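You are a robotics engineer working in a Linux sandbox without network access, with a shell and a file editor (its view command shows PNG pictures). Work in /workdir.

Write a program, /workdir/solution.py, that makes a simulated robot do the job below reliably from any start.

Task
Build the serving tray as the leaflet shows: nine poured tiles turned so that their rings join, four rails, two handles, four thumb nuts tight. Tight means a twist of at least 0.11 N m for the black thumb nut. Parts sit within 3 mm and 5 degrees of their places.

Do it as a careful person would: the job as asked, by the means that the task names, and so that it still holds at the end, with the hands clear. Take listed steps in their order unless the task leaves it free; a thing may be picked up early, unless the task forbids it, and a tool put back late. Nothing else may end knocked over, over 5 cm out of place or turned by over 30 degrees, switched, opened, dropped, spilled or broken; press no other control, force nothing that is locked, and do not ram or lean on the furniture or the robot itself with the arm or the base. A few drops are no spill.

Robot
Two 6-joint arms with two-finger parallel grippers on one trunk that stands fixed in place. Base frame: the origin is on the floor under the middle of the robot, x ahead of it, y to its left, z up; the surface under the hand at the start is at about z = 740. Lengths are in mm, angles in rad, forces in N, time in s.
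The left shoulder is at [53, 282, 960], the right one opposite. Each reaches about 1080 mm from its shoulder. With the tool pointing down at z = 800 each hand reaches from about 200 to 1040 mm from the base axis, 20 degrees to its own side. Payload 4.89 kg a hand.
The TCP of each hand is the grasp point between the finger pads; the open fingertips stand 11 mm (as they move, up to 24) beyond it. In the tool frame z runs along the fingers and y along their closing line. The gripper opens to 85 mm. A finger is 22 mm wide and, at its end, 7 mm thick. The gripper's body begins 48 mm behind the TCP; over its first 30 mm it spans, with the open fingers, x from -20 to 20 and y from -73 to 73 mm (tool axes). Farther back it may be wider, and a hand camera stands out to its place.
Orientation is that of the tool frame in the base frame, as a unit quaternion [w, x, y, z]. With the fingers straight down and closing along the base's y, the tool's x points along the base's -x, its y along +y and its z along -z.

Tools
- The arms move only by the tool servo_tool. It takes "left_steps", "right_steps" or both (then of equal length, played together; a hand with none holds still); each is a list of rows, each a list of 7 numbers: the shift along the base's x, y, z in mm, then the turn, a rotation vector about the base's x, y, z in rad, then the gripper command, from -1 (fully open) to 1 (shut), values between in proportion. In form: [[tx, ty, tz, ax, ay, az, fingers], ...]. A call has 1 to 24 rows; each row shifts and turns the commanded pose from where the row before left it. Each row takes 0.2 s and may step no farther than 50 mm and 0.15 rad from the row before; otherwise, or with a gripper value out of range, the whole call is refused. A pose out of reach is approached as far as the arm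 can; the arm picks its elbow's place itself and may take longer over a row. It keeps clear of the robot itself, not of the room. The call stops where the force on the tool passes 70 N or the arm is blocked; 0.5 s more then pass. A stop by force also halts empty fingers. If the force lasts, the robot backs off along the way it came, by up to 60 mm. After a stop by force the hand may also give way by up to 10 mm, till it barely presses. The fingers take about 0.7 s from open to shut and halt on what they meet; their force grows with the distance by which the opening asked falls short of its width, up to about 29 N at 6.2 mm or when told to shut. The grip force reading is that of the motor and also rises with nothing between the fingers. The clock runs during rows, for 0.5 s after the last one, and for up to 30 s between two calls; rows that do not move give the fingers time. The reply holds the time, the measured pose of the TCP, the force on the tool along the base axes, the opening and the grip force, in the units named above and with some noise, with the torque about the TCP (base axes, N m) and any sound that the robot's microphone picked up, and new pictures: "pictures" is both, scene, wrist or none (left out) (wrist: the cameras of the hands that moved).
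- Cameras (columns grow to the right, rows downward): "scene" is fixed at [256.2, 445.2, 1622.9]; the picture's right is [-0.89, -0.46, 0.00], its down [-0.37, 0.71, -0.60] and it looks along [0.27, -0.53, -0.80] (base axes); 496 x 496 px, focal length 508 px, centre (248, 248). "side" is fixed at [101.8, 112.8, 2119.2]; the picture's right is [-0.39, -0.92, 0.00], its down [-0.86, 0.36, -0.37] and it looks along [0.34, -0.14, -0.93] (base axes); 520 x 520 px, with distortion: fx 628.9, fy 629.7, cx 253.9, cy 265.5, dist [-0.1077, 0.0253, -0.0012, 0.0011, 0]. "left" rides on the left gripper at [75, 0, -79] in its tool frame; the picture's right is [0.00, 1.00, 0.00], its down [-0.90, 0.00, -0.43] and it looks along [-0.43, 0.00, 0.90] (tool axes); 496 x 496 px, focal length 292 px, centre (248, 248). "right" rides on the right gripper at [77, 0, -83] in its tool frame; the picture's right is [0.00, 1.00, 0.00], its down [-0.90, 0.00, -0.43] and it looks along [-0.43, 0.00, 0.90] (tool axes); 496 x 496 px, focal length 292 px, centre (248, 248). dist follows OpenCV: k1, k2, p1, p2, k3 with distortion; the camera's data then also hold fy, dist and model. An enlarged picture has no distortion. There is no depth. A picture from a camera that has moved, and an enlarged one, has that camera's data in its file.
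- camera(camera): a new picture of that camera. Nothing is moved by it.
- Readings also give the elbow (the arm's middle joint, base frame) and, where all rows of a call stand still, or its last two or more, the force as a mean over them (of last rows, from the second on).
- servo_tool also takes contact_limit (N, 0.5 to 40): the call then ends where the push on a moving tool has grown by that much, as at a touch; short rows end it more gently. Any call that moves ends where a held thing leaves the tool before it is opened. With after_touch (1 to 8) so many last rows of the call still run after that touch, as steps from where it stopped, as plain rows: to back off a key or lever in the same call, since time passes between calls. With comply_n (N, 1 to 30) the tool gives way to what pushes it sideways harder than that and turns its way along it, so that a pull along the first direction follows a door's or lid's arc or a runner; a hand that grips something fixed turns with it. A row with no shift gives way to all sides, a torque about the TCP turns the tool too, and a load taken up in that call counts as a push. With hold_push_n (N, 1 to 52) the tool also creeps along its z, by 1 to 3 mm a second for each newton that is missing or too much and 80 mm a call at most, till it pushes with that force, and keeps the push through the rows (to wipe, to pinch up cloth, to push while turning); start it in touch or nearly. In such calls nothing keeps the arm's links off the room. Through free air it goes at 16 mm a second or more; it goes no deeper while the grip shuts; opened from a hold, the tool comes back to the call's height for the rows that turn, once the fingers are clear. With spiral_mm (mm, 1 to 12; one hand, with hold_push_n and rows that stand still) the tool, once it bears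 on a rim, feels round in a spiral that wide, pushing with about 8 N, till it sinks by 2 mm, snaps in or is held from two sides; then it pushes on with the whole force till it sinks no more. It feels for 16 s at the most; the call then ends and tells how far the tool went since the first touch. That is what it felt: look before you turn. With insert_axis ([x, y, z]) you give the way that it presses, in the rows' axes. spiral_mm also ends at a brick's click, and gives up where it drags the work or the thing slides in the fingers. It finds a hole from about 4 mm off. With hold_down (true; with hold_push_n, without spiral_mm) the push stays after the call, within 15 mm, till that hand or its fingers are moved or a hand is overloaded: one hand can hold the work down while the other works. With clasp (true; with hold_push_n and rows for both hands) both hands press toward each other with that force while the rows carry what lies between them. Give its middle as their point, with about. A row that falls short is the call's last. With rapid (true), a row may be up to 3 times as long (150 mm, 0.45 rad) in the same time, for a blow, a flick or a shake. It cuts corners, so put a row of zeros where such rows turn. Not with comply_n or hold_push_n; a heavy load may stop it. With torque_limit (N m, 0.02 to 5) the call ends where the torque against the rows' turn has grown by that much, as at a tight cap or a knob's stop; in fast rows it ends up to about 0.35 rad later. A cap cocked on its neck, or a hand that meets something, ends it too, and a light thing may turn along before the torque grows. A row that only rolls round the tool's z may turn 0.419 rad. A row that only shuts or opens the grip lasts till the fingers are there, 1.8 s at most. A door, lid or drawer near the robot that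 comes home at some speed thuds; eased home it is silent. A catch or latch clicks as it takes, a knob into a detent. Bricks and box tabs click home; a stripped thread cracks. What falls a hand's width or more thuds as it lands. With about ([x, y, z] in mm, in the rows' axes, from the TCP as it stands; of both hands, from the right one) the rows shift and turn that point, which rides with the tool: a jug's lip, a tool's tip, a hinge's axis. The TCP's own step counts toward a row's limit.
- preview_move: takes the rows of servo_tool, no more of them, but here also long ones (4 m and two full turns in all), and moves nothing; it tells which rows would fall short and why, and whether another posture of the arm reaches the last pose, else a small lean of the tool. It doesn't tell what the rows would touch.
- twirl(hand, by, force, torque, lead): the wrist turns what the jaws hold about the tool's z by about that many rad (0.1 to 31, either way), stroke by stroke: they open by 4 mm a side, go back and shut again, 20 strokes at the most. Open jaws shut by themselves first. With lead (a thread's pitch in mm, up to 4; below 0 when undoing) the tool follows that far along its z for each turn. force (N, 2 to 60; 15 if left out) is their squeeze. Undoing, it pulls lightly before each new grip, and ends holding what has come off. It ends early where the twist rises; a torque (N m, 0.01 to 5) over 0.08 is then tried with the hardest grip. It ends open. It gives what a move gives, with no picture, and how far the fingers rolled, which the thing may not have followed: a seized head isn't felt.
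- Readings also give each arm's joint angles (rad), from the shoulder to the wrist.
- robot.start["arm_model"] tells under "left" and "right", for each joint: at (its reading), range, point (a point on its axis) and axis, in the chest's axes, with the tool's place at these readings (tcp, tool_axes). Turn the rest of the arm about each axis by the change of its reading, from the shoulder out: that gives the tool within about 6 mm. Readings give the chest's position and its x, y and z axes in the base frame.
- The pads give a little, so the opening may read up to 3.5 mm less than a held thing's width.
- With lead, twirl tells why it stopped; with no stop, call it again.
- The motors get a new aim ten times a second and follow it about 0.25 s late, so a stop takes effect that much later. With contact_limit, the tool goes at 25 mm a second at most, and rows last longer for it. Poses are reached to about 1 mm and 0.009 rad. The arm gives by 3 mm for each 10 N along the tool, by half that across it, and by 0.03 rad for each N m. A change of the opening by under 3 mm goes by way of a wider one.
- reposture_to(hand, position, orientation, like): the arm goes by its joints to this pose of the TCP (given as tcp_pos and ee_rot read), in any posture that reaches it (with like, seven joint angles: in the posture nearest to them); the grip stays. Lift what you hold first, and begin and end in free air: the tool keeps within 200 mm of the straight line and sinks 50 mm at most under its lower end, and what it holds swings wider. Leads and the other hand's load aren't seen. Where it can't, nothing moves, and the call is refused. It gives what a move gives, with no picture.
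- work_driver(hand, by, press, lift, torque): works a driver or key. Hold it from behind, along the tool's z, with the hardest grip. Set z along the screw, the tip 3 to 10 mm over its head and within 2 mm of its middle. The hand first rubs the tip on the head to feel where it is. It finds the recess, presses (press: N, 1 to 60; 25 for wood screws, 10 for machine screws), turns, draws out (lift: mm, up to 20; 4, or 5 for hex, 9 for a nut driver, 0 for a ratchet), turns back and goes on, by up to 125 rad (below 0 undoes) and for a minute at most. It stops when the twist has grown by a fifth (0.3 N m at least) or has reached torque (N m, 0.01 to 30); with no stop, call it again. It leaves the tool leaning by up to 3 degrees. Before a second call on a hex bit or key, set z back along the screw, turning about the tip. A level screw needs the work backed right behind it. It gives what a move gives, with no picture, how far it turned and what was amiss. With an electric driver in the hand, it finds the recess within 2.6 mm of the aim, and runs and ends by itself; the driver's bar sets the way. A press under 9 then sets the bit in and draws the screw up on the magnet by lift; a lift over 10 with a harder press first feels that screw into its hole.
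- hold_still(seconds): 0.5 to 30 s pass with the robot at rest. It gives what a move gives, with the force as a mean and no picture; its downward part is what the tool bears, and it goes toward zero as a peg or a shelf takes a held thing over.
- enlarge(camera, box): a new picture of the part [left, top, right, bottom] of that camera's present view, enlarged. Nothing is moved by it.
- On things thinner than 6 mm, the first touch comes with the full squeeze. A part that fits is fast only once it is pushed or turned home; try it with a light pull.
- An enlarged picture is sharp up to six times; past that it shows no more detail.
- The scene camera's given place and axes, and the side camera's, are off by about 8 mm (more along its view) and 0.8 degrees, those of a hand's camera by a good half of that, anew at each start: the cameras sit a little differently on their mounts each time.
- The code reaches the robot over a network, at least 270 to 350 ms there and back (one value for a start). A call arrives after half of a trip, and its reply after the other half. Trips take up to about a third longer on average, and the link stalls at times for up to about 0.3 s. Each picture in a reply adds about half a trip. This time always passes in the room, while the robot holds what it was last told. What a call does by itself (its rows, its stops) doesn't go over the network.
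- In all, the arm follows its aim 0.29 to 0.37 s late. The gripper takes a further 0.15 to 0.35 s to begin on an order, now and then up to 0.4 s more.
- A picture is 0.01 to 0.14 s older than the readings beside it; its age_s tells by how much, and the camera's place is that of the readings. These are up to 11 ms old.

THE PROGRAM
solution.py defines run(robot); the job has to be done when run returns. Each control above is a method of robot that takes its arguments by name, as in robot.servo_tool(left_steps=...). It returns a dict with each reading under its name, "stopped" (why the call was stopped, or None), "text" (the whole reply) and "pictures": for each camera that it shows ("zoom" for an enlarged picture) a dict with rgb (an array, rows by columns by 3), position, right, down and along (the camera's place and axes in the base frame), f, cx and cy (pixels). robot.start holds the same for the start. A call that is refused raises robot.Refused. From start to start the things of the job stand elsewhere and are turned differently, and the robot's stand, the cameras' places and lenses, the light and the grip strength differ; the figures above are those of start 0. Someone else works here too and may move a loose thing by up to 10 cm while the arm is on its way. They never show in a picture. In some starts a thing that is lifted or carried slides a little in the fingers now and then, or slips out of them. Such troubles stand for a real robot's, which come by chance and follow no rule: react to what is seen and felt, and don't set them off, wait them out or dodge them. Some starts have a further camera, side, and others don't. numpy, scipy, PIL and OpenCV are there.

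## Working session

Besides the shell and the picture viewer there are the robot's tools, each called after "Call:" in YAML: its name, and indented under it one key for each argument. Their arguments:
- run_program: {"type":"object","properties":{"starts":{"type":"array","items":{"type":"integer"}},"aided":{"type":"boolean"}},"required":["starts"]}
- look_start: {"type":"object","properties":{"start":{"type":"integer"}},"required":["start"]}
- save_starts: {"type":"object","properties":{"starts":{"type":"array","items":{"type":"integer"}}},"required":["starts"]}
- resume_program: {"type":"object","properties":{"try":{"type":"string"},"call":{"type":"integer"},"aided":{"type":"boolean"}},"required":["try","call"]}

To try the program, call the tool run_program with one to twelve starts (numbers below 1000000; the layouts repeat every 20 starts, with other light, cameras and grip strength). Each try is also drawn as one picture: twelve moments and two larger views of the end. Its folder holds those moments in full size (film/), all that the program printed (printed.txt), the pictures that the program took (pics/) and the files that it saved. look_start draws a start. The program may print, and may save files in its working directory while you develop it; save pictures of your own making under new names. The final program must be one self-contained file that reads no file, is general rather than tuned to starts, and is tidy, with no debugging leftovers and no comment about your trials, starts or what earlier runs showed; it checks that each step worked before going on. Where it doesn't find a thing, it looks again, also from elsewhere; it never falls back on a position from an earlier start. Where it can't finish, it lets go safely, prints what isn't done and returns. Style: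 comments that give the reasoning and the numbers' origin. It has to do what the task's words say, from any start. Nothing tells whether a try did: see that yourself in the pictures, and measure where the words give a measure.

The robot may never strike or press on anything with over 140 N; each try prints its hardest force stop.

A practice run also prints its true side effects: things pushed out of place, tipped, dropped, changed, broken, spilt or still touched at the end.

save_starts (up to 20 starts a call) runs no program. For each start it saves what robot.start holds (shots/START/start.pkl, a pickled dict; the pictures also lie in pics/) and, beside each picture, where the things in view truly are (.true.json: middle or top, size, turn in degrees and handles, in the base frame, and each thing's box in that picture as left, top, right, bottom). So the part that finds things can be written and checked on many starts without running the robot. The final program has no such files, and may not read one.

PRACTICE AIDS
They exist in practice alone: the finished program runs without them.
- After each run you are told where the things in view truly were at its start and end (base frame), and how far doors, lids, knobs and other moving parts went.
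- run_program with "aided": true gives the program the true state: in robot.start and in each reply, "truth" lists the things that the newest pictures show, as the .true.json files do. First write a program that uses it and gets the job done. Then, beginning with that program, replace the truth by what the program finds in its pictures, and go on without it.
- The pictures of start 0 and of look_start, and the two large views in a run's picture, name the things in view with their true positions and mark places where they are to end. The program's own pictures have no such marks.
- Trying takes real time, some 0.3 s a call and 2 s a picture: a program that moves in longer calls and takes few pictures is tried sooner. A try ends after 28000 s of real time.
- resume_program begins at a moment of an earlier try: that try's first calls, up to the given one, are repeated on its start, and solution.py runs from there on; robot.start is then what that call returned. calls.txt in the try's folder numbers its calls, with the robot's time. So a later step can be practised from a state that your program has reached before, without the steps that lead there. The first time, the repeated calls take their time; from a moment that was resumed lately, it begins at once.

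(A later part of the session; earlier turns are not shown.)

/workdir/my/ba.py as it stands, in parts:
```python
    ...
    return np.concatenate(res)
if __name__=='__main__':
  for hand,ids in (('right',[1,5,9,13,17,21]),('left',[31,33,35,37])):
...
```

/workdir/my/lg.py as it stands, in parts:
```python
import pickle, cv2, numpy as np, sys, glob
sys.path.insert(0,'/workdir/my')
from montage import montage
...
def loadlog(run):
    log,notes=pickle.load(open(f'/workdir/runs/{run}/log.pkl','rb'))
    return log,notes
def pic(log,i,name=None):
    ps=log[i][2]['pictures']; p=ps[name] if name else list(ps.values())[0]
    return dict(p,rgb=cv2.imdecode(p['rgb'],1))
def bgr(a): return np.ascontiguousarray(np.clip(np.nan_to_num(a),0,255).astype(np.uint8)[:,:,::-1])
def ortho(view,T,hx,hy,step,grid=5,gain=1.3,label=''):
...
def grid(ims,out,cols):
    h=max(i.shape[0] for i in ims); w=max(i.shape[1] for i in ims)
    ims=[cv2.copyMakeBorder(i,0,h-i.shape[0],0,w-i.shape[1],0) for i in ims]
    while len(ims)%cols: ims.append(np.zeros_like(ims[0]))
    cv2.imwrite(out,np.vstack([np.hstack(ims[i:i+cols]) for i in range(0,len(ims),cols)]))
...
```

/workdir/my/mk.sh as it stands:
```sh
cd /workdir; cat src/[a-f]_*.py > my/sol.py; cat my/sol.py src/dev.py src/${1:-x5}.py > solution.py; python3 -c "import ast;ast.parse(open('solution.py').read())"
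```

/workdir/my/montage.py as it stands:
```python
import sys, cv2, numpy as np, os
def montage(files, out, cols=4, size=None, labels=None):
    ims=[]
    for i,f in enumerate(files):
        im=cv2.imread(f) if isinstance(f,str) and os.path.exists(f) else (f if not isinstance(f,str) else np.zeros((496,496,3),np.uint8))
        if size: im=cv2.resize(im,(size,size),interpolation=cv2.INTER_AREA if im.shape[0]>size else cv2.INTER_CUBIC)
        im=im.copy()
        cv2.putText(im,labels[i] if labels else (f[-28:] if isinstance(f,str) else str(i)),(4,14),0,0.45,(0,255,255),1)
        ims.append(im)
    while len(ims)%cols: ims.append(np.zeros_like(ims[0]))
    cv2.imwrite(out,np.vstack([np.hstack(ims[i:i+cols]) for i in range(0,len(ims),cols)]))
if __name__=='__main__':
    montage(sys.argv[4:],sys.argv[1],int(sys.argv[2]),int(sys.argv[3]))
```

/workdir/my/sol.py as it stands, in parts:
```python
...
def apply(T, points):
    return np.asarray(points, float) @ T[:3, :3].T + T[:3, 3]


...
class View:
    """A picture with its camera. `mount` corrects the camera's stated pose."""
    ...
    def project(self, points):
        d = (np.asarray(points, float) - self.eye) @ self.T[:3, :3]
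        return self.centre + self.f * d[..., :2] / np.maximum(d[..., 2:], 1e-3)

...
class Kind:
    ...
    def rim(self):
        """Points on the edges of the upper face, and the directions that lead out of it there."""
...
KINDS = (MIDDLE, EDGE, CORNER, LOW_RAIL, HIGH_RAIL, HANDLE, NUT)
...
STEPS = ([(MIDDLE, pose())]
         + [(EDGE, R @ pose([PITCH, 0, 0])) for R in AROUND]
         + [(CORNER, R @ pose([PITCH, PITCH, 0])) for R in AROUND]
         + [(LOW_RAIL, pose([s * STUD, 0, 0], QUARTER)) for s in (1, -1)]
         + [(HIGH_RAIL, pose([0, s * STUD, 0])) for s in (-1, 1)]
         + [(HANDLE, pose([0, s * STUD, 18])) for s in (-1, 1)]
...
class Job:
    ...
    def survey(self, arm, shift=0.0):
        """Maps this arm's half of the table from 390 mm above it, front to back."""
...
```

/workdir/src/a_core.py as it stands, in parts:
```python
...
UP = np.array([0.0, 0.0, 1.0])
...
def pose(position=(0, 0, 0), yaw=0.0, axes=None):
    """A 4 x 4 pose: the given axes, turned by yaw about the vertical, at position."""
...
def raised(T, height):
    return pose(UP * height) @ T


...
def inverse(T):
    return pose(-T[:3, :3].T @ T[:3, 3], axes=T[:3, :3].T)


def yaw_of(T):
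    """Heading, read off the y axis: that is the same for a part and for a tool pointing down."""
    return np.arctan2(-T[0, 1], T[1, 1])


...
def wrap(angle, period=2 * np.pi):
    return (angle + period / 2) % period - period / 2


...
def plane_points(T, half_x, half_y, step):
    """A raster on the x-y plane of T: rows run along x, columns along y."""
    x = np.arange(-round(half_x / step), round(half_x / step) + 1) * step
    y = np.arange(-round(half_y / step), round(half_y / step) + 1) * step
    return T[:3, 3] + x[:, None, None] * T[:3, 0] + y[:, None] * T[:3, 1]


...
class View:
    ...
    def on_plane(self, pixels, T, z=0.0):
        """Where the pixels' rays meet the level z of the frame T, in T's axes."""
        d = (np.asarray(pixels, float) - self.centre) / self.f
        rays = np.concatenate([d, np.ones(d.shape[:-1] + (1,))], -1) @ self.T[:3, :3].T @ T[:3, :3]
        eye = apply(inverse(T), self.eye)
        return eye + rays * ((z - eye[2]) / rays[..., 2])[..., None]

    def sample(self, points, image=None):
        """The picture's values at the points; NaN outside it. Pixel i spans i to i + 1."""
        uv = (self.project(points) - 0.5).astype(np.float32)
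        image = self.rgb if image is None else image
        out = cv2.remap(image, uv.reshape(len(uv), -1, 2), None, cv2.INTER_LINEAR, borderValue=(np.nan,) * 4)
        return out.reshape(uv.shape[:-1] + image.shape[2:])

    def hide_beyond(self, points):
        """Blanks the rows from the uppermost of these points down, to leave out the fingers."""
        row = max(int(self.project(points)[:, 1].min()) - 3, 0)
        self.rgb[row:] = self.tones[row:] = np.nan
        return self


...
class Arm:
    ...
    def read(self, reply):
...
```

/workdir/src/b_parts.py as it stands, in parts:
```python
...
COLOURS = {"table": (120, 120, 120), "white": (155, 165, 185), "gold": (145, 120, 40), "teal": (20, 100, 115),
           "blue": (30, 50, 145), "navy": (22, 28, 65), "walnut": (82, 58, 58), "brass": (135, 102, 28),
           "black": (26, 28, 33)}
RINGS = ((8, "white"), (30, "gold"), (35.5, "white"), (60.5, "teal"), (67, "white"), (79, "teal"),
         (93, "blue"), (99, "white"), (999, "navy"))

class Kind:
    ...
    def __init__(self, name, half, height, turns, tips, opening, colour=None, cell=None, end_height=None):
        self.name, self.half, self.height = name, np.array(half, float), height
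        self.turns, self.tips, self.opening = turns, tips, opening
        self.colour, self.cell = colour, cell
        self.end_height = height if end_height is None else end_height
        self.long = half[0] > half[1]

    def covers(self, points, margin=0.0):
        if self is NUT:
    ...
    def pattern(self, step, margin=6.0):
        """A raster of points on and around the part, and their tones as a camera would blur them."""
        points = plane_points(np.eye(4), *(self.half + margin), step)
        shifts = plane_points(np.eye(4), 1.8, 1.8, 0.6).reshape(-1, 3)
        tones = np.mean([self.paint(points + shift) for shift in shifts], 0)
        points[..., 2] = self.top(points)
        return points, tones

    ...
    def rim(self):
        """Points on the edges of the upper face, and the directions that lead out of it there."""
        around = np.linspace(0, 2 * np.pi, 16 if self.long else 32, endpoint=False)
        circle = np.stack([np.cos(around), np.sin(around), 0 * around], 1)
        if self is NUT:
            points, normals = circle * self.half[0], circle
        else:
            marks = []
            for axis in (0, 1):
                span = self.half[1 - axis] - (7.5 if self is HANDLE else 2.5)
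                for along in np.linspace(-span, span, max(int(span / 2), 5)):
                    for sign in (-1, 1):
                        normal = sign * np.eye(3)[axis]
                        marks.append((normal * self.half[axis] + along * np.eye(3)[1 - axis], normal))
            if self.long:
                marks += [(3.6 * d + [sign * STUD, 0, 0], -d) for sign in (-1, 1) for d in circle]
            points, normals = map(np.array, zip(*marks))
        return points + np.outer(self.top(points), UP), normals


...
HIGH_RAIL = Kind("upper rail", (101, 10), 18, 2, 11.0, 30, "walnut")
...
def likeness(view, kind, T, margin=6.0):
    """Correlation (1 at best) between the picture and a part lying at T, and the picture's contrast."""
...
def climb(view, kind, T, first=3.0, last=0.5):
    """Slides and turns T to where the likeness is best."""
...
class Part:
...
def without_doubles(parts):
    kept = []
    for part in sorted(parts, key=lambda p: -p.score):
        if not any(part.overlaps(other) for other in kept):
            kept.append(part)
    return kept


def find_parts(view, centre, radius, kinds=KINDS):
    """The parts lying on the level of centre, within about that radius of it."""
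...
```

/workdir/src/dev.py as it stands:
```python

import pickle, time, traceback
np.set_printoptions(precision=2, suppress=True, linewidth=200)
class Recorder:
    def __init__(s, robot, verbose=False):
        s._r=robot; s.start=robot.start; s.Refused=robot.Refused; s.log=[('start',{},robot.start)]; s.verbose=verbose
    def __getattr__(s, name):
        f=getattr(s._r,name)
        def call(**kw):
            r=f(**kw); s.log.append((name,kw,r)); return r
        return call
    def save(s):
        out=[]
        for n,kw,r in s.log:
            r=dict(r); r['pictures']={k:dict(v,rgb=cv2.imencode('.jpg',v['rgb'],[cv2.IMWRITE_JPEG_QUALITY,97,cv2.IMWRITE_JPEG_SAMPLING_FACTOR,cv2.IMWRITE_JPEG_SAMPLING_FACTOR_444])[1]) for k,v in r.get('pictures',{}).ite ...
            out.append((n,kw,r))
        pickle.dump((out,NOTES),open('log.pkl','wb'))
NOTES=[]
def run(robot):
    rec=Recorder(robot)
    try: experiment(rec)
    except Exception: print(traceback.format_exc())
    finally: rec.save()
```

```bash
cd /workdir && cat > my/show.py <<'EOF'
import sys; sys.path.insert(0,'/workdir/my')
import sol; sys.modules['a_core']=sol
from sol import *
from lg import *
KIND={k.name:k for k in KINDS}
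def draw(im,view,pts,c):
    for u,v in view.project(pts): 
        if abs(u)<5000 and abs(v)<5000: cv2.circle(im,(int(u*8-4),int(v*8-4)),8,c,-1,cv2.LINE_AA,3)
def show(run,tags,out,kinds=None,cols=4,size=400,sel=None,gain=1.3):
    log,notes=loadlog(run); ims=[]
    ns=[n for n in notes if n[0] in tags and (kinds is None or any(k in (n[3] or '') for k in kinds))]
    if sel is not None: ns=ns[sel]
    for n in ns:
        v=View(pic(log,n[2]),n[5]); im=bgr(v.rgb*gain)
        if n[3] and len(n)>7 and n[0]!='stud':
            r=KIND[n[3]].rim()[0]
            draw(im,v,apply(n[6],r),(0,0,255)); draw(im,v,apply(n[7],r),(0,255,0))
        im=cv2.resize(im,(size,size),interpolation=cv2.INTER_AREA)
        cv2.putText(im,f'{n[2]} {n[0]} {n[3]}',(4,14),0,.45,(0,255,255),1); ims.append(im)
    grid(ims,out,cols)
if __name__=='__main__':
    a=sys.argv
    show(a[1],a[2].split(','),'/workdir/my/o.png',a[3].split(',') if len(a)>3 and a[3]!='-' else None,int(a[4]) if len(a)>4 else 4,int(a[5]) if len(a)>5 else 400,eval('np.s_['+a[6]+']') if len(a)>6 else None)
EOF
python3 my/show.py 010_start0 hover,held - 4 400 -12:
```

```text
(no output)
```

View /workdir/my/o.png

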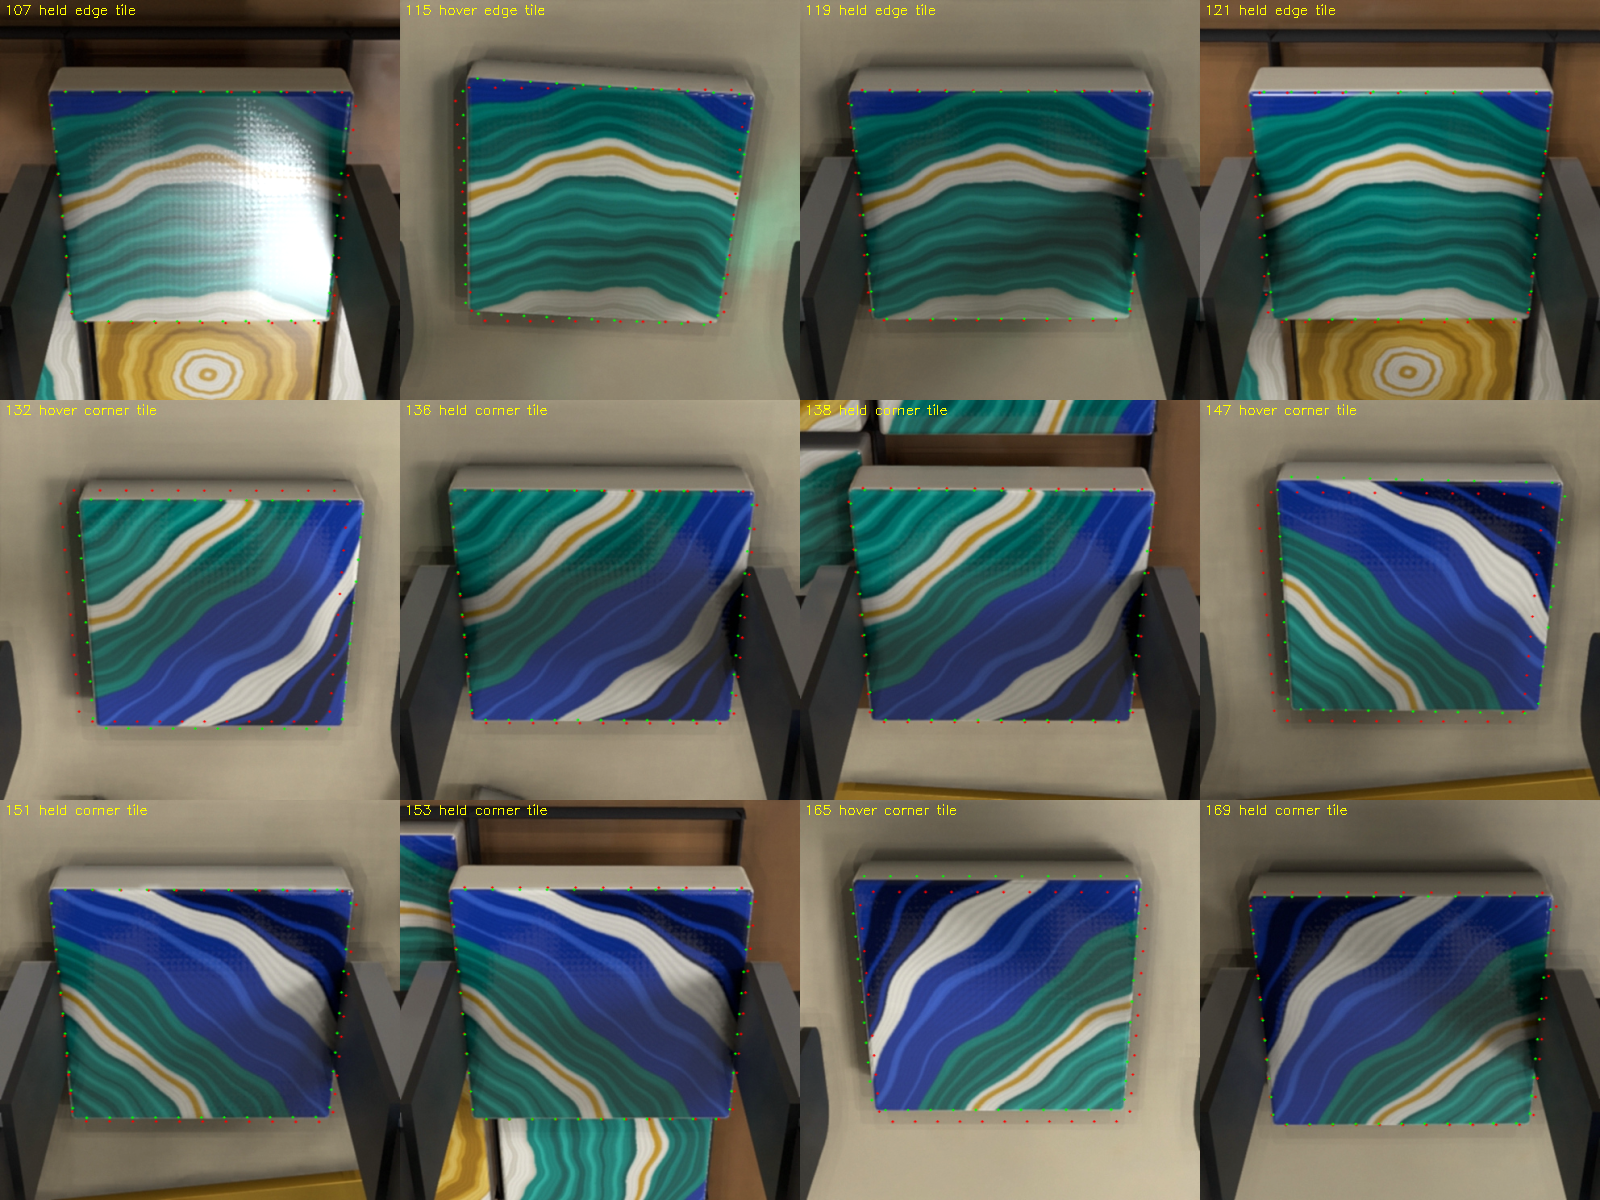

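```bash
cd /workdir && cat > my/t1.py <<'EOF'
from show import *
log,notes=loadlog('010_start0')
for i in range(14,45): print(i,log[i][0],{k:v for k,v in log[i][1].items() if 'steps' not in k})
m=np.array([1.34,2.62,-15.84,0.01,-0.01,0.01])
ims=[bgr(View(pic(log,i)).rgb*1.3) for i in (17,19,21,23)]
grid([cv2.resize(i,None,fx=1.5,fy=1.5) for i in ims],'my/o.png',2)
EOF
python3 my/t1.py
```

```text
14 servo_tool {}
15 enlarge {'camera': 'left', 'box': [104, 11, 438, 345]}
16 servo_tool {}
17 camera {'camera': 'left'}
18 servo_tool {}
19 camera {'camera': 'left'}
20 servo_tool {}
21 camera {'camera': 'left'}
22 servo_tool {}
23 camera {'camera': 'left'}
24 servo_tool {}
25 servo_tool {}
26 enlarge {'camera': 'right', 'box': [254, 30, 496, 272]}
27 servo_tool {}
28 enlarge {'camera': 'right', 'box': [85, 12, 407, 334]}
29 servo_tool {}
30 enlarge {'camera': 'right', 'box': [133, 29, 395, 291]}
31 servo_tool {}
32 enlarge {'camera': 'right', 'box': [0, 33, 244, 277]}
33 servo_tool {}
34 enlarge {'camera': 'right', 'box': [116, 0, 408, 292]}
35 servo_tool {}
36 enlarge {'camera': 'right', 'box': [55, 7, 393, 345]}
37 servo_tool {}
38 camera {'camera': 'right'}
39 servo_tool {}
40 camera {'camera': 'right'}
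41 servo_tool {}
42 camera {'camera': 'right'}
43 servo_tool {}
44 camera {'camera': 'right'}
```

View /workdir/my/o.png

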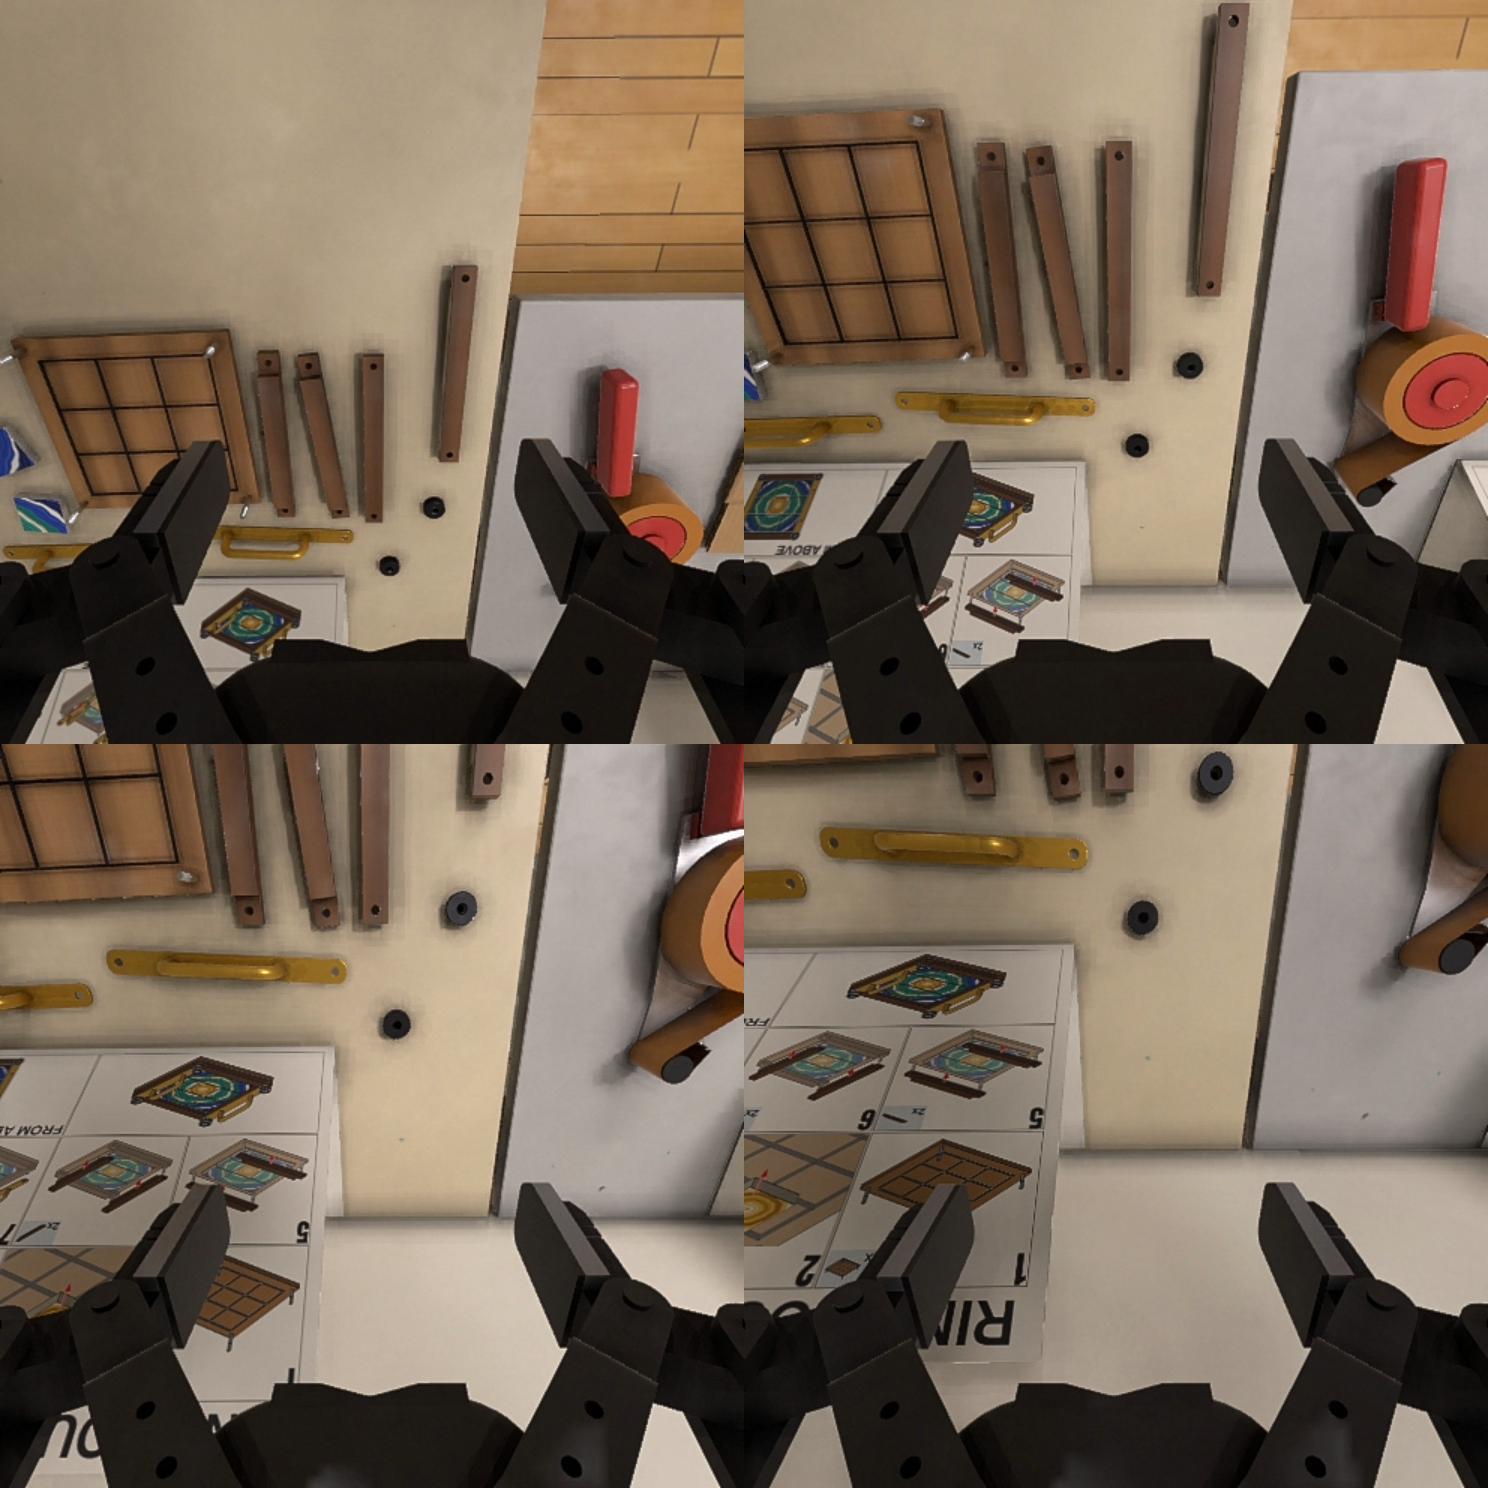

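```bash
cd /workdir && cat my/t_find.py; cat > my/t1.py <<'EOF'
from show import *
log,notes=loadlog('010_start0')
m=np.array([1.34,2.62,-15.84,0.01,-0.01,0.01])
v=View(pic(log,19),m); v.hide_beyond(v.on_plane(np.array([[248,290.]]),np.eye(4),740))
c=np.array([595,175,740.])
for kind in (HIGH_RAIL,):
  for yaw in np.radians([0,3.75,7.5]):
    points = plane_points(pose(c + 8 * UP, yaw), 330, 330, 3.)
    image = v.sample(points, v.tones)
    image = np.where(np.isnan(image), np.nanmedian(image[::4, ::4], axis=(0, 1)), image)
    model=kind.pattern(3.)[1]
    match = cv2.matchTemplate(image, model, cv2.TM_CCOEFF_NORMED)
    peaks = (match > 0.45) & (match == cv2.dilate(match, np.ones((7, 7), np.uint8)))
    for row, col in np.argwhere(peaks):
        place = points[row + model.shape[0] // 2, col + model.shape[1] // 2] - 8 * UP
        s,T=climb(v,kind,pose(place,yaw))
        print(yaw,place,match[row,col],likeness(v,kind,pose(place,yaw)),s,likeness(v,kind,T),T[:3,3])
print([(p.kind.name,p.score) for p in find_parts(v,c,330)])
EOF
python3 my/t1.py
```

```text
import sys,time; sys.path.insert(0,'my')
from lg import *
from sol import *
import sol; sys.modules['a_core']=sol
ims=[]
for r in map(int,sys.argv[1:]):
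    vs,N=survey(r); allp=[]; t=time.time()
    canvas=np.zeros((401,551,3),np.float32); C=pose([630,-40,745]); P=plane_points(C,400,550,2); bestang=np.full(P.shape[:2],9.)
    for v in vs:
        v.tones[280:]=np.nan; v.rgb[280:]=np.nan
        ps=find_parts(v,np.array([v.eye[0]+80,v.eye[1],740]),330); allp+=ps
        im=v.sample(P); ang=np.linalg.norm(P[...,:2]-v.eye[:2],axis=-1)/400; m=np.isfinite(im[...,0])&(ang<bestang); canvas[m]=im[m]; bestang[m]=ang[m]
    ps=without_doubles(allp); im=bgr(canvas*1.3)
    print(r,round(time.time()-t,1),{k.name:sorted([round(float(p.score),2) for p in ps if p.kind is k])[::-1] for k in KINDS})
    for p in ps:
        q=(apply(inverse(C)@p.T,np.array([[1,1,0],[1,-1,0],[-1,-1,0],[-1,1,0]])*np.r_[p.kind.half,0])[:,:2]/2+[200,275])[:,::-1]
        col=[(0,255,255),(0,255,0),(255,0,255),(255,255,0),(0,0,255),(255,255,255),(0,165,255)][KINDS.index(p.kind)]
        cv2.polylines(im,[np.round(q*8).astype(np.int32)],True,col,1,cv2.LINE_AA,3); cv2.circle(im,tuple(np.round(q[0] if p.kind is CORNER else (q[0]+q[1])/2).astype(int).tolist()),2,col,-1)
        cv2.putText(im,f'{p.score:.2f}'[1:],tuple((q.mean(0)+[8,0]).astype(int).tolist()),0,.35,(255,255,255),1)
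    cv2.putText(im,str(r),(5,15),0,.6,(0,255,255),1); ims.append(im)
grid(ims,'my/m1.png',3)
0.0 [598.  76. 740.] 0.5522903 (np.float32(0.53881896), np.float32(0.51140064)) 0.5788469 (np.float32(0.5788469), np.float32(0.54776794)) [595.75  74.5  740.  ]
0.0 [601. 172. 740.] 0.4733652 (np.float32(0.54508895), np.float32(0.49289152)) 0.5721139 (np.float32(0.5721139), np.float32(0.51849985)) [597.25 171.99 740.  ]
0.06544984694978735 [595.49  75.82 740.  ] 0.45234928 (np.float32(0.4615476), np.float32(0.45001405)) 0.57782876 (np.float32(0.57782876), np.float32(0.54689103)) [595.5   74.32 740.  ]
0.06544984694978735 [598.14 127.1  740.  ] 0.4576795 (np.float32(0.44039544), np.float32(0.42487666)) 0.5480315 (np.float32(0.5480315), np.float32(0.51380277)) [597.03 123.19 740.  ]
0.06544984694978735 [601.18 172.4  740.  ] 0.46982175 (np.float32(0.47590342), np.float32(0.45377016)) 0.5722285 (np.float32(0.5722285), np.float32(0.5119098)) [596.69 171.53 740.  ]
0.1308996938995747 [598.68 124.04 740.  ] 0.47115672 (np.float32(0.5307531), np.float32(0.49735707)) 0.5476014 (np.float32(0.5476014), np.float32(0.5132656)) [597.29 123.11 740.  ]
[('thumb nut', np.float32(0.87430894)), ('handle', np.float32(0.7744063)), ('lower rail', np.float32(0.6140509))]
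```

```bash
cd /workdir && cat > my/t1.py <<'EOF'
from show import *
import pickle
res={}
for r in range(20,40):
    vs,N=survey(r); out=[]
    for v in vs:
        v.tones[280:]=np.nan; v.rgb[280:]=np.nan
        c=np.array([v.eye[0]+80,v.eye[1],740])
        if v.eye[1]<-50: continue
        for yaw in np.radians(np.arange(-90,90,3.75)):
            points = plane_points(pose(c + 14 * UP, yaw), 330, 330, 3.)
            image = v.sample(points, v.tones)
            image = np.where(np.isnan(image), np.nanmedian(image[::4, ::4], axis=(0, 1)), image)
            model=HIGH_RAIL.pattern(3.)[1]
            match = cv2.matchTemplate(image, model, cv2.TM_CCOEFF_NORMED)
            peaks = (match > 0.45) & (match == cv2.dilate(match, np.ones((7, 7), np.uint8)))
            for row, col in np.argwhere(peaks):
                place = points[row + model.shape[0] // 2, col + model.shape[1] // 2] - 14 * UP
                if likeness(v,HIGH_RAIL,pose(place,yaw))[1]>0.2:
                    p=Part(HIGH_RAIL,pose(place,yaw),match[row,col]); p.v=v; out.append(p)
    out=without_doubles(out)[:4]
    for p in out:
        p.score,p.T=climb(p.v,HIGH_RAIL,p.T)
        P=plane_points(raised(p.T,18),70,30,2.)
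        t=np.nanmean(p.v.sample(apply(np.eye(4),P),p.v.tones),0)
        tab=np.nanmedian(p.v.sample(plane_points(pose([N['base'][0,3]-150,N['base'][1,3],740]) if 'base' in N else pose([p.T[0,3],p.T[1,3],740]),120,200,4),p.v.tones),axis=(0,1))
        print(r,p.T[:2,3],round(float(p.score),2),'in',t[13:18].mean(0)-tab,'L',t[7:9].mean(0)-tab,'R',t[22:24].mean(0)-tab)
EOF
python3 my/t1.py 2>&1 | grep -v Warn
```

```text
  return fnb._ureduce(a, func=_nanmedian, keepdims=keepdims,
20 [517.52 253.3 ] 0.61 in [ 0.17 -0.04 -0.26] L [ 0.02 -0.03 -0.49] R [-0.01  0.03  0.04]
21 [529.64 398.12] 0.76 in [ 0.17 -0.03 -0.22] L [ 0.03 -0.02 -0.34] R [-0.01  0.02  0.05]
23 [533.12 307.95] 0.4 in [ 0.09 -0.08 -0.52] L [-0.01  0.01 -0.05] R [ 0.17 -0.03 -0.17]
23 [535.99 322.93] 0.6 in [ 0.2  -0.08 -0.24] L [ 0.02 -0.01 -0.36] R [0.   0.02 0.01]
24 [500.97 -51.27] 0.76 in [ 0.18 -0.07 -0.24] L [-0.01  0.01 -0.04] R [-0.01  0.01 -0.06]
24 [504.57 141.74] 0.59 in [ 0.19 -0.06 -0.21] L [ 0.    0.   -0.16] R [-0.    0.03 -0.03]
24 [503.86 134.45] 0.43 in [ 0.18 -0.09 -0.47] L [ 0.   -0.01 -0.27] R [ 0.16 -0.03 -0.25]
24 [611.72 191.33] 0.29 in [ 0.11 -0.12 -0.52] L [-0.    0.   -0.04] R [ 0.15 -0.03 -0.22]
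25 [536.46  -0.44] 0.74 in [ 0.17 -0.04 -0.25] L [-0.    0.02 -0.12] R [-0.    0.02 -0.11]
26 [691.46 206.  ] 0.46 in [nan nan nan] L [nan nan nan] R [nan nan nan]
26 [719.96 261.63] 0.57 in [nan nan nan] L [nan nan nan] R [nan nan nan]
26 [718.37 247.32] 0.51 in [nan nan nan] L [nan nan nan] R [nan nan nan]
26 [685.52 221.44] 0.55 in [nan nan nan] L [nan nan nan] R [nan nan nan]
27 [516.08 173.68] 0.65 in [ 0.2  -0.09 -0.3 ] L [ 0.02 -0.02 -0.23] R [-0.    0.01 -0.07]
28 [550.58 119.71] 0.55 in [ 0.2  -0.08 -0.19] L [ 0.02 -0.05 -0.28] R [-0.    0.02 -0.02]
28 [535.38 248.08] 0.49 in [ 0.14 -0.04 -0.29] L [ 0.    0.01 -0.14] R [ 0.1   0.   -0.04]
29 [495.67 224.68] 0.46 in [ 0.21 -0.15 -0.61] L [ 0.01 -0.02 -0.24] R [ 0.16 -0.04 -0.22]
30 [699.57 276.44] 0.68 in [nan nan nan] L [nan nan nan] R [nan nan nan]
30 [688.4  312.12] 0.5 in [nan nan nan] L [nan nan nan] R [nan nan nan]
30 [700.33 371.7 ] 0.57 in [nan nan nan] L [nan nan nan] R [nan nan nan]
30 [698.5  262.88] 0.43 in [nan nan nan] L [nan nan nan] R [nan nan nan]
31 [572.08  70.72] 0.58 in [ 0.19 -0.07 -0.33] L [ 0.03 -0.04 -0.34] R [ 0.01  0.01 -0.24]
32 [572.62 272.93] 0.58 in [ 0.2  -0.07 -0.23] L [ 0.01 -0.01 -0.23] R [ 0.01  0.02 -0.1 ]
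33 [500.39 166.35] 0.55 in [ 0.2  -0.08 -0.3 ] L [ 0.02 -0.01 -0.34] R [ 0.01  0.02 -0.08]
33 [555.32 211.61] 0.38 in [ 0.21 -0.16 -0.54] L [ 0.    0.   -0.16] R [ 0.18 -0.05 -0.23]
34 [606.53 259.69] 0.45 in [ 0.09 -0.08 -0.61] L [ 0.02  0.02 -0.19] R [ 0.14 -0.01 -0.22]
34 [601.9  216.36] 0.39 in [ 0.15 -0.1  -0.48] L [ 0.02 -0.02 -0.32] R [ 0.14 -0.01 -0.26]
34 [609.36 279.07] 0.57 in [ 0.18 -0.05 -0.23] L [ 0.04 -0.04 -0.39] R [-0.    0.02  0.05]
34 [600.68 227.99] 0.54 in [ 0.19 -0.06 -0.28] L [ 0.03 -0.07 -0.45] R [-0.    0.03 -0.06]
37 [574.28 160.48] 0.61 in [ 0.21 -0.1  -0.25] L [ 0.01  0.01 -0.11] R [ 0.04  0.01 -0.12]
37 [639.38 200.8 ] 0.43 in [ 0.19 -0.12 -0.51] L [ 0.01  0.   -0.28] R [ 0.16 -0.03 -0.17]
37 [639.53 209.25] 0.54 in [ 0.2  -0.09 -0.18] L [ 0.02 -0.02 -0.21] R [-0.01  0.02  0.02]
37 [571.93 152.84] 0.43 in [ 0.16 -0.09 -0.45] L [ 0.    0.01 -0.19] R [ 0.13  0.02 -0.24]
```

```bash
cd /workdir && cat > my/t1.py <<'EOF'
from show import *
log,notes=loadlog('010_start0')
n=[n for n in notes if n[0]=='placed'][-1]
v=View(pic(log,n[2]),n[5]); base=n[6]@inverse(STEPS[6][1]) 
for k,s in STEPS[5:9]:
    b=n[6]@inverse(s)
    if np.linalg.norm(b[:2,3]-[579.6,-55.5])<3 and abs(yaw_of(b))<0.2: base=b
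im=ortho(v,raised(base,10),100,100,0.2,10)
for r,_ in RINGS[:-1]: cv2.circle(im,(500,500),int(r/0.2),(0,0,255),1)
cv2.imwrite('my/o.png',im)
EOF
python3 my/t1.py 2>&1 | grep -v Warn
```

```text
(no output)
```

View /workdir/my/o.png

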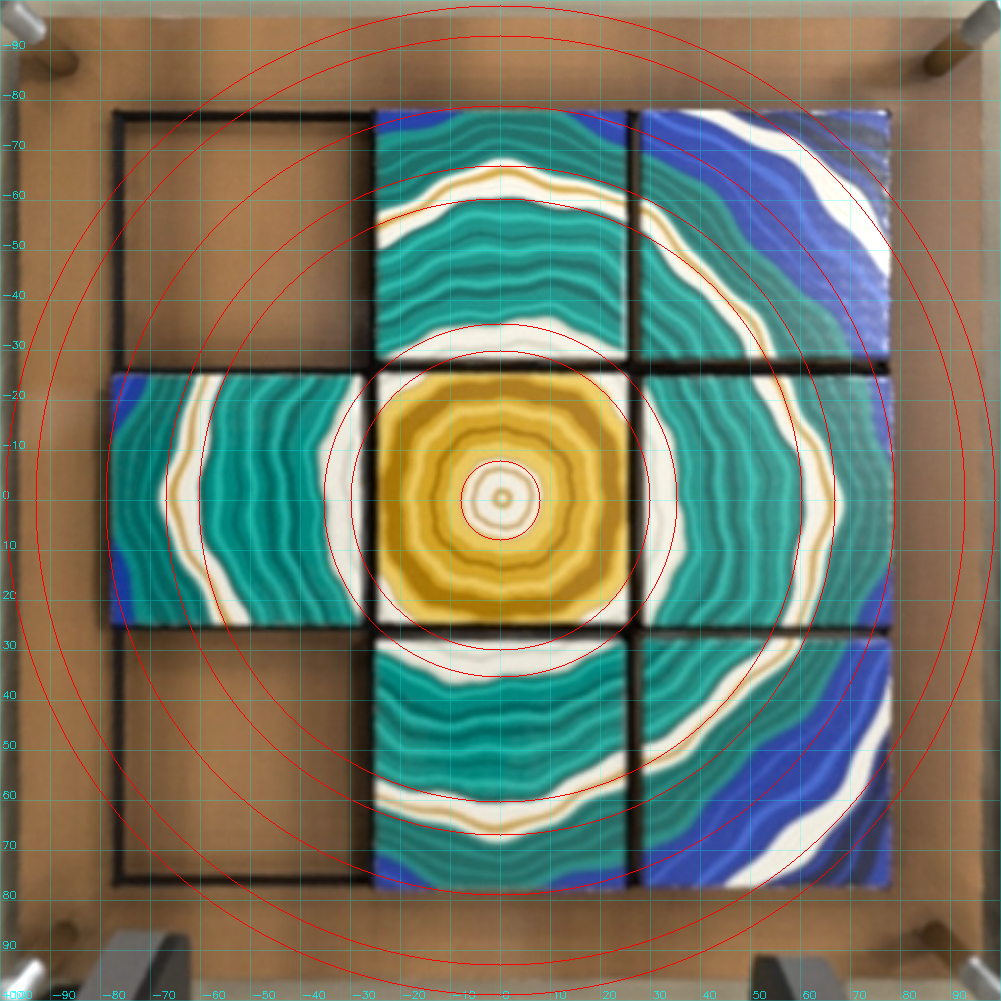

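```bash
cd /workdir && cat >> my/t1.py <<'EOF'
P=plane_points(raised(base,10),78,78,0.25); L=plane_points(np.eye(4),78,78,0.25); rgb=v.sample(P)
ok=(np.abs(wrap(L[...,:2],53))<24).all(-1)&(L[...,0]+0*L[...,1]>-25)&(L[...,1]>-25)
r=np.hypot(L[...,0],L[...,1])
for k in range(0,108,1):
    m=ok&(r>=k)&(r<k+1)
    if m.any(): print(k,np.round(rgb[m].mean(0)).astype(int),end='; ')
EOF
python3 my/t1.py 2>&1 | grep -v Warn
```

```text
0 [176 154 118]; 1 [167 148 110]; 2 [180 169 148]; 3 [185 181 170]; 4 [184 177 161]; 5 [172 157 131]; 6 [177 163 138]; 7 [182 169 140]; 8 [175 154  98]; 9 [178 153  77]; 10 [179 151  70]; 11 [171 139  53]; 12 [162 127  36]; 13 [150 114  26]; 14 [147 110  24]; 15 [159 122  32]; 16 [165 131  40]; 17 [172 140  54]; 18 [177 147  64]; 19 [170 138  54]; 20 [153 118  33]; 21 [139 102  21]; 22 [133  96  18]; 23 [136 100  23]; 24 [144 108  30]; 25 [159 125  44]; 26 [173 144  63]; 27 [178 153  77]; 28 [177 155  92]; 29 [177 165 134]; 30 [180 175 162]; 31 [178 175 164]; 32 [178 175 164]; 33 [183 180 170]; 34 [181 179 169]; 35 [159 167 157]; 36 [113 145 135]; 37 [ 70 131 121]; 38 [ 37 121 112]; 39 [ 24 117 109]; 40 [ 24 114 106]; 41 [ 20 102  96]; 42 [ 22 102  96]; 43 [ 28 113 106]; 44 [ 28 109 102]; 45 [ 27 104  98]; 46 [ 28 105  99]; 47 [ 29 108 101]; 48 [ 29 110 103]; 49 [ 31 114 106]; 50 [ 33 117 109]; 51 [ 31 114 106]; 52 [ 31 112 105]; 53 [ 32 113 106]; 54 [ 33 115 107]; 55 [ 37 115 107]; 56 [ 51 121 113]; 57 [ 78 136 127]; 58 [ 98 142 133]; 59 [111 137 125]; 60 [138 144 127]; 61 [172 169 154]; 62 [163 166 152]; 63 [134 143 125]; 64 [118 133 114]; 65 [107 133 118]; 66 [ 80 119 109]; 67 [ 58 107 100]; 68 [ 47 100  95]; 69 [41 97 92]; 70 [41 98 93]; 71 [42 97 95]; 72 [41 92 94]; 73 [42 92 98]; 74 [ 45  95 106]; 75 [ 46  90 111]; 76 [ 46  81 114]; 77 [ 47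  69 125]; 78 [ 47  63 130]; 79 [ 45  61 128]; 80 [ 43  59 128]; 81 [ 45  61 131]; 82 [ 47  66 136]; 83 [ 50  69 141]; 84 [ 49  68 138]; 85 [ 47  63 130]; 86 [ 62  73 129]; 87 [100 106 141]; 88 [146 148 160]; 89 [176 174 172]; 90 [174 172 166]; 91 [168 166 162]; 92 [157 156 156]; 93 [121 121 134]; 94 [ 71  75 103]; 95 [47 52 88]; 96 [44 49 85]; 97 [44 48 78]; 98 [44 47 72]; 99 [44 47 72]; 100 [45 49 78]; 101 [47 51 84]; 102 [44 48 76]; 103 [45 48 74]; 104 [46 50 83]; 105 [ 48  56 102]; 106 [ 51  61 118]; 107 [ 54  63 120]; 
```

```bash
cd /workdir && python3 - <<'EOF'
import re
s=open('src/b_parts.py').read()
s=s.replace('''RINGS = ((8, "white"), (30, "gold"), (35.5, "white"), (60.5, "teal"), (67, "white"), (79, "teal"),
         (93, "blue"), (99, "white"), (999, "navy"))''','''RINGS = ((8, "white"), (29, "gold"), (36.3, "white"), (58.5, "teal"), (65.5, "white"), (76, "teal"),
         (87.3, "blue"), (93.5, "white"), (999, "navy"))''')
s=s.replace('"walnut": (82, 58, 58)','"walnut": (116, 95, 90)')
s=s.replace('''marks.append((normal * self.half[axis] + along * np.eye(3)[1 - axis], normal))''','''marks.append((normal * (self.half[axis] - self.bevel) + along * np.eye(3)[1 - axis], normal))''')
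s=s.replace('''        self.long = half[0] > half[1]
''','''        self.long = half[0] > half[1]
        self.bevel = 0.5 if cell else 0.0
''')
open('src/b_parts.py','w').write(s)
EOF
sh my/mk.sh; (python3 my/t_find.py 20 21 22 23 24 25 26 27 28 2>&1 | grep -v -i warn > /tmp/a.txt; cp my/m1.png my/m2.png) & (sed 's/m1.png/m3.png/' my/t_find.py > my/t_find2.py; python3 my/t_find2.py 29 30 31 32 33 34 35 36 37 38 39 2>&1 | grep -v -i warn >/tmp/b.txt); wait; cat /tmp/a.txt /tmp/b.txt | sed "s/ tile//g; s/'//g"
```

```text
20 15.0 {middle: [0.88], edge: [0.92, 0.92, 0.92, 0.92], corner: [0.92, 0.91, 0.9], lower rail: [], upper rail: [], handle: [0.91, 0.91], thumb nut: [0.92, 0.91, 0.91, 0.81, 0.64]}
21 15.0 {middle: [0.91], edge: [0.93, 0.93, 0.92, 0.91], corner: [0.93, 0.92, 0.86], lower rail: [], upper rail: [], handle: [0.92, 0.92], thumb nut: [0.93, 0.89, 0.81, 0.6]}
22 15.9 {middle: [], edge: [0.93, 0.92, 0.92, 0.92], corner: [0.92, 0.92, 0.91], lower rail: [], upper rail: [], handle: [0.91, 0.89], thumb nut: [0.94, 0.9, 0.88, 0.87, 0.65]}
23 16.7 {middle: [0.86], edge: [0.93, 0.93, 0.92, 0.91], corner: [0.92, 0.92, 0.92, 0.91], lower rail: [], upper rail: [], handle: [0.92, 0.91], thumb nut: [0.95, 0.89, 0.88, 0.83]}
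24 17.4 {middle: [0.86], edge: [0.92, 0.92, 0.91], corner: [0.92, 0.91, 0.91, 0.9], lower rail: [0.61], upper rail: [0.77], handle: [0.92, 0.91], thumb nut: [0.9, 0.9, 0.87, 0.86, 0.85, 0.84, 0.64, 0.63]}
25 17.9 {middle: [0.9], edge: [0.92, 0.92, 0.92, 0.91], corner: [0.92, 0.91, 0.91, 0.9], lower rail: [0.78], upper rail: [], handle: [0.91, 0.89], thumb nut: [0.93, 0.93, 0.9, 0.88, 0.64]}
26 16.8 {middle: [0.85], edge: [0.93, 0.92, 0.92, 0.92], corner: [0.92, 0.92, 0.92], lower rail: [0.64], upper rail: [], handle: [0.79, 0.78], thumb nut: [0.92, 0.92, 0.91, 0.91]}
27 16.1 {middle: [0.89], edge: [0.92, 0.92, 0.92, 0.89], corner: [0.92, 0.92, 0.91], lower rail: [0.65], upper rail: [], handle: [0.92, 0.91], thumb nut: [0.92, 0.92, 0.91, 0.91, 0.62]}
28 14.4 {middle: [0.87], edge: [0.92, 0.92, 0.91, 0.91], corner: [0.92, 0.91, 0.91, 0.65], lower rail: [], upper rail: [], handle: [0.91, 0.9], thumb nut: [0.9, 0.89, 0.87, 0.81, 0.63]}
29 15.0 {middle: [0.86], edge: [0.92, 0.92, 0.92, 0.89], corner: [0.92, 0.91, 0.91, 0.78], lower rail: [], upper rail: [], handle: [0.91, 0.91], thumb nut: [0.94, 0.94, 0.91, 0.9]}
30 15.7 {middle: [], edge: [0.93, 0.93, 0.93, 0.92], corner: [0.93, 0.92, 0.92, 0.91], lower rail: [0.72], upper rail: [], handle: [0.83, 0.8], thumb nut: [0.93]}
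31 18.3 {middle: [0.89], edge: [0.93, 0.92, 0.92, 0.91], corner: [0.92, 0.92, 0.89], lower rail: [0.62], upper rail: [], handle: [0.92, 0.91], thumb nut: [0.95, 0.93, 0.93, 0.85]}
32 15.7 {middle: [0.88], edge: [0.93, 0.92, 0.92, 0.92], corner: [0.92, 0.92, 0.91, 0.9], lower rail: [0.62], upper rail: [], handle: [0.91, 0.91], thumb nut: [0.94, 0.92, 0.89, 0.79]}
33 16.7 {middle: [0.86], edge: [0.93, 0.92, 0.92, 0.92], corner: [0.92, 0.91, 0.89, 0.73], lower rail: [], upper rail: [], handle: [0.92, 0.91], thumb nut: [0.89, 0.89, 0.88, 0.87]}
34 18.4 {middle: [], edge: [0.93, 0.92, 0.91], corner: [0.92, 0.92, 0.92, 0.92], lower rail: [], upper rail: [], handle: [0.92, 0.91], thumb nut: [0.91, 0.91, 0.89, 0.89, 0.82, 0.81, 0.64]}
35 17.2 {middle: [0.87], edge: [0.93, 0.92, 0.92, 0.9], corner: [0.92, 0.91, 0.9, 0.89], lower rail: [], upper rail: [], handle: [0.91, 0.89], thumb nut: [0.93, 0.89, 0.86, 0.79, 0.63]}
36 15.7 {middle: [0.87], edge: [0.92, 0.91, 0.9], corner: [0.91, 0.91, 0.91, 0.91], lower rail: [], upper rail: [], handle: [0.92, 0.92], thumb nut: [0.92, 0.9, 0.9, 0.88]}
37 14.2 {middle: [], edge: [0.92, 0.92, 0.91, 0.9], corner: [0.91, 0.89, 0.89, 0.88], lower rail: [], upper rail: [], handle: [0.91, 0.87], thumb nut: [0.88, 0.86, 0.82, 0.77, 0.66]}
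38 14.1 {middle: [], edge: [0.92, 0.91, 0.91], corner: [0.91, 0.9, 0.89, 0.87], lower rail: [], upper rail: [], handle: [0.92, 0.91], thumb nut: [0.92, 0.9, 0.88, 0.87, 0.86, 0.84, 0.65]}
39 16.1 {middle: [], edge: [0.93, 0.92, 0.9], corner: [0.92, 0.91, 0.9, 0.63], lower rail: [], upper rail: [], handle: [0.9, 0.85], thumb nut: [0.95, 0.92, 0.84, 0.84, 0.67, 0.6]}
```

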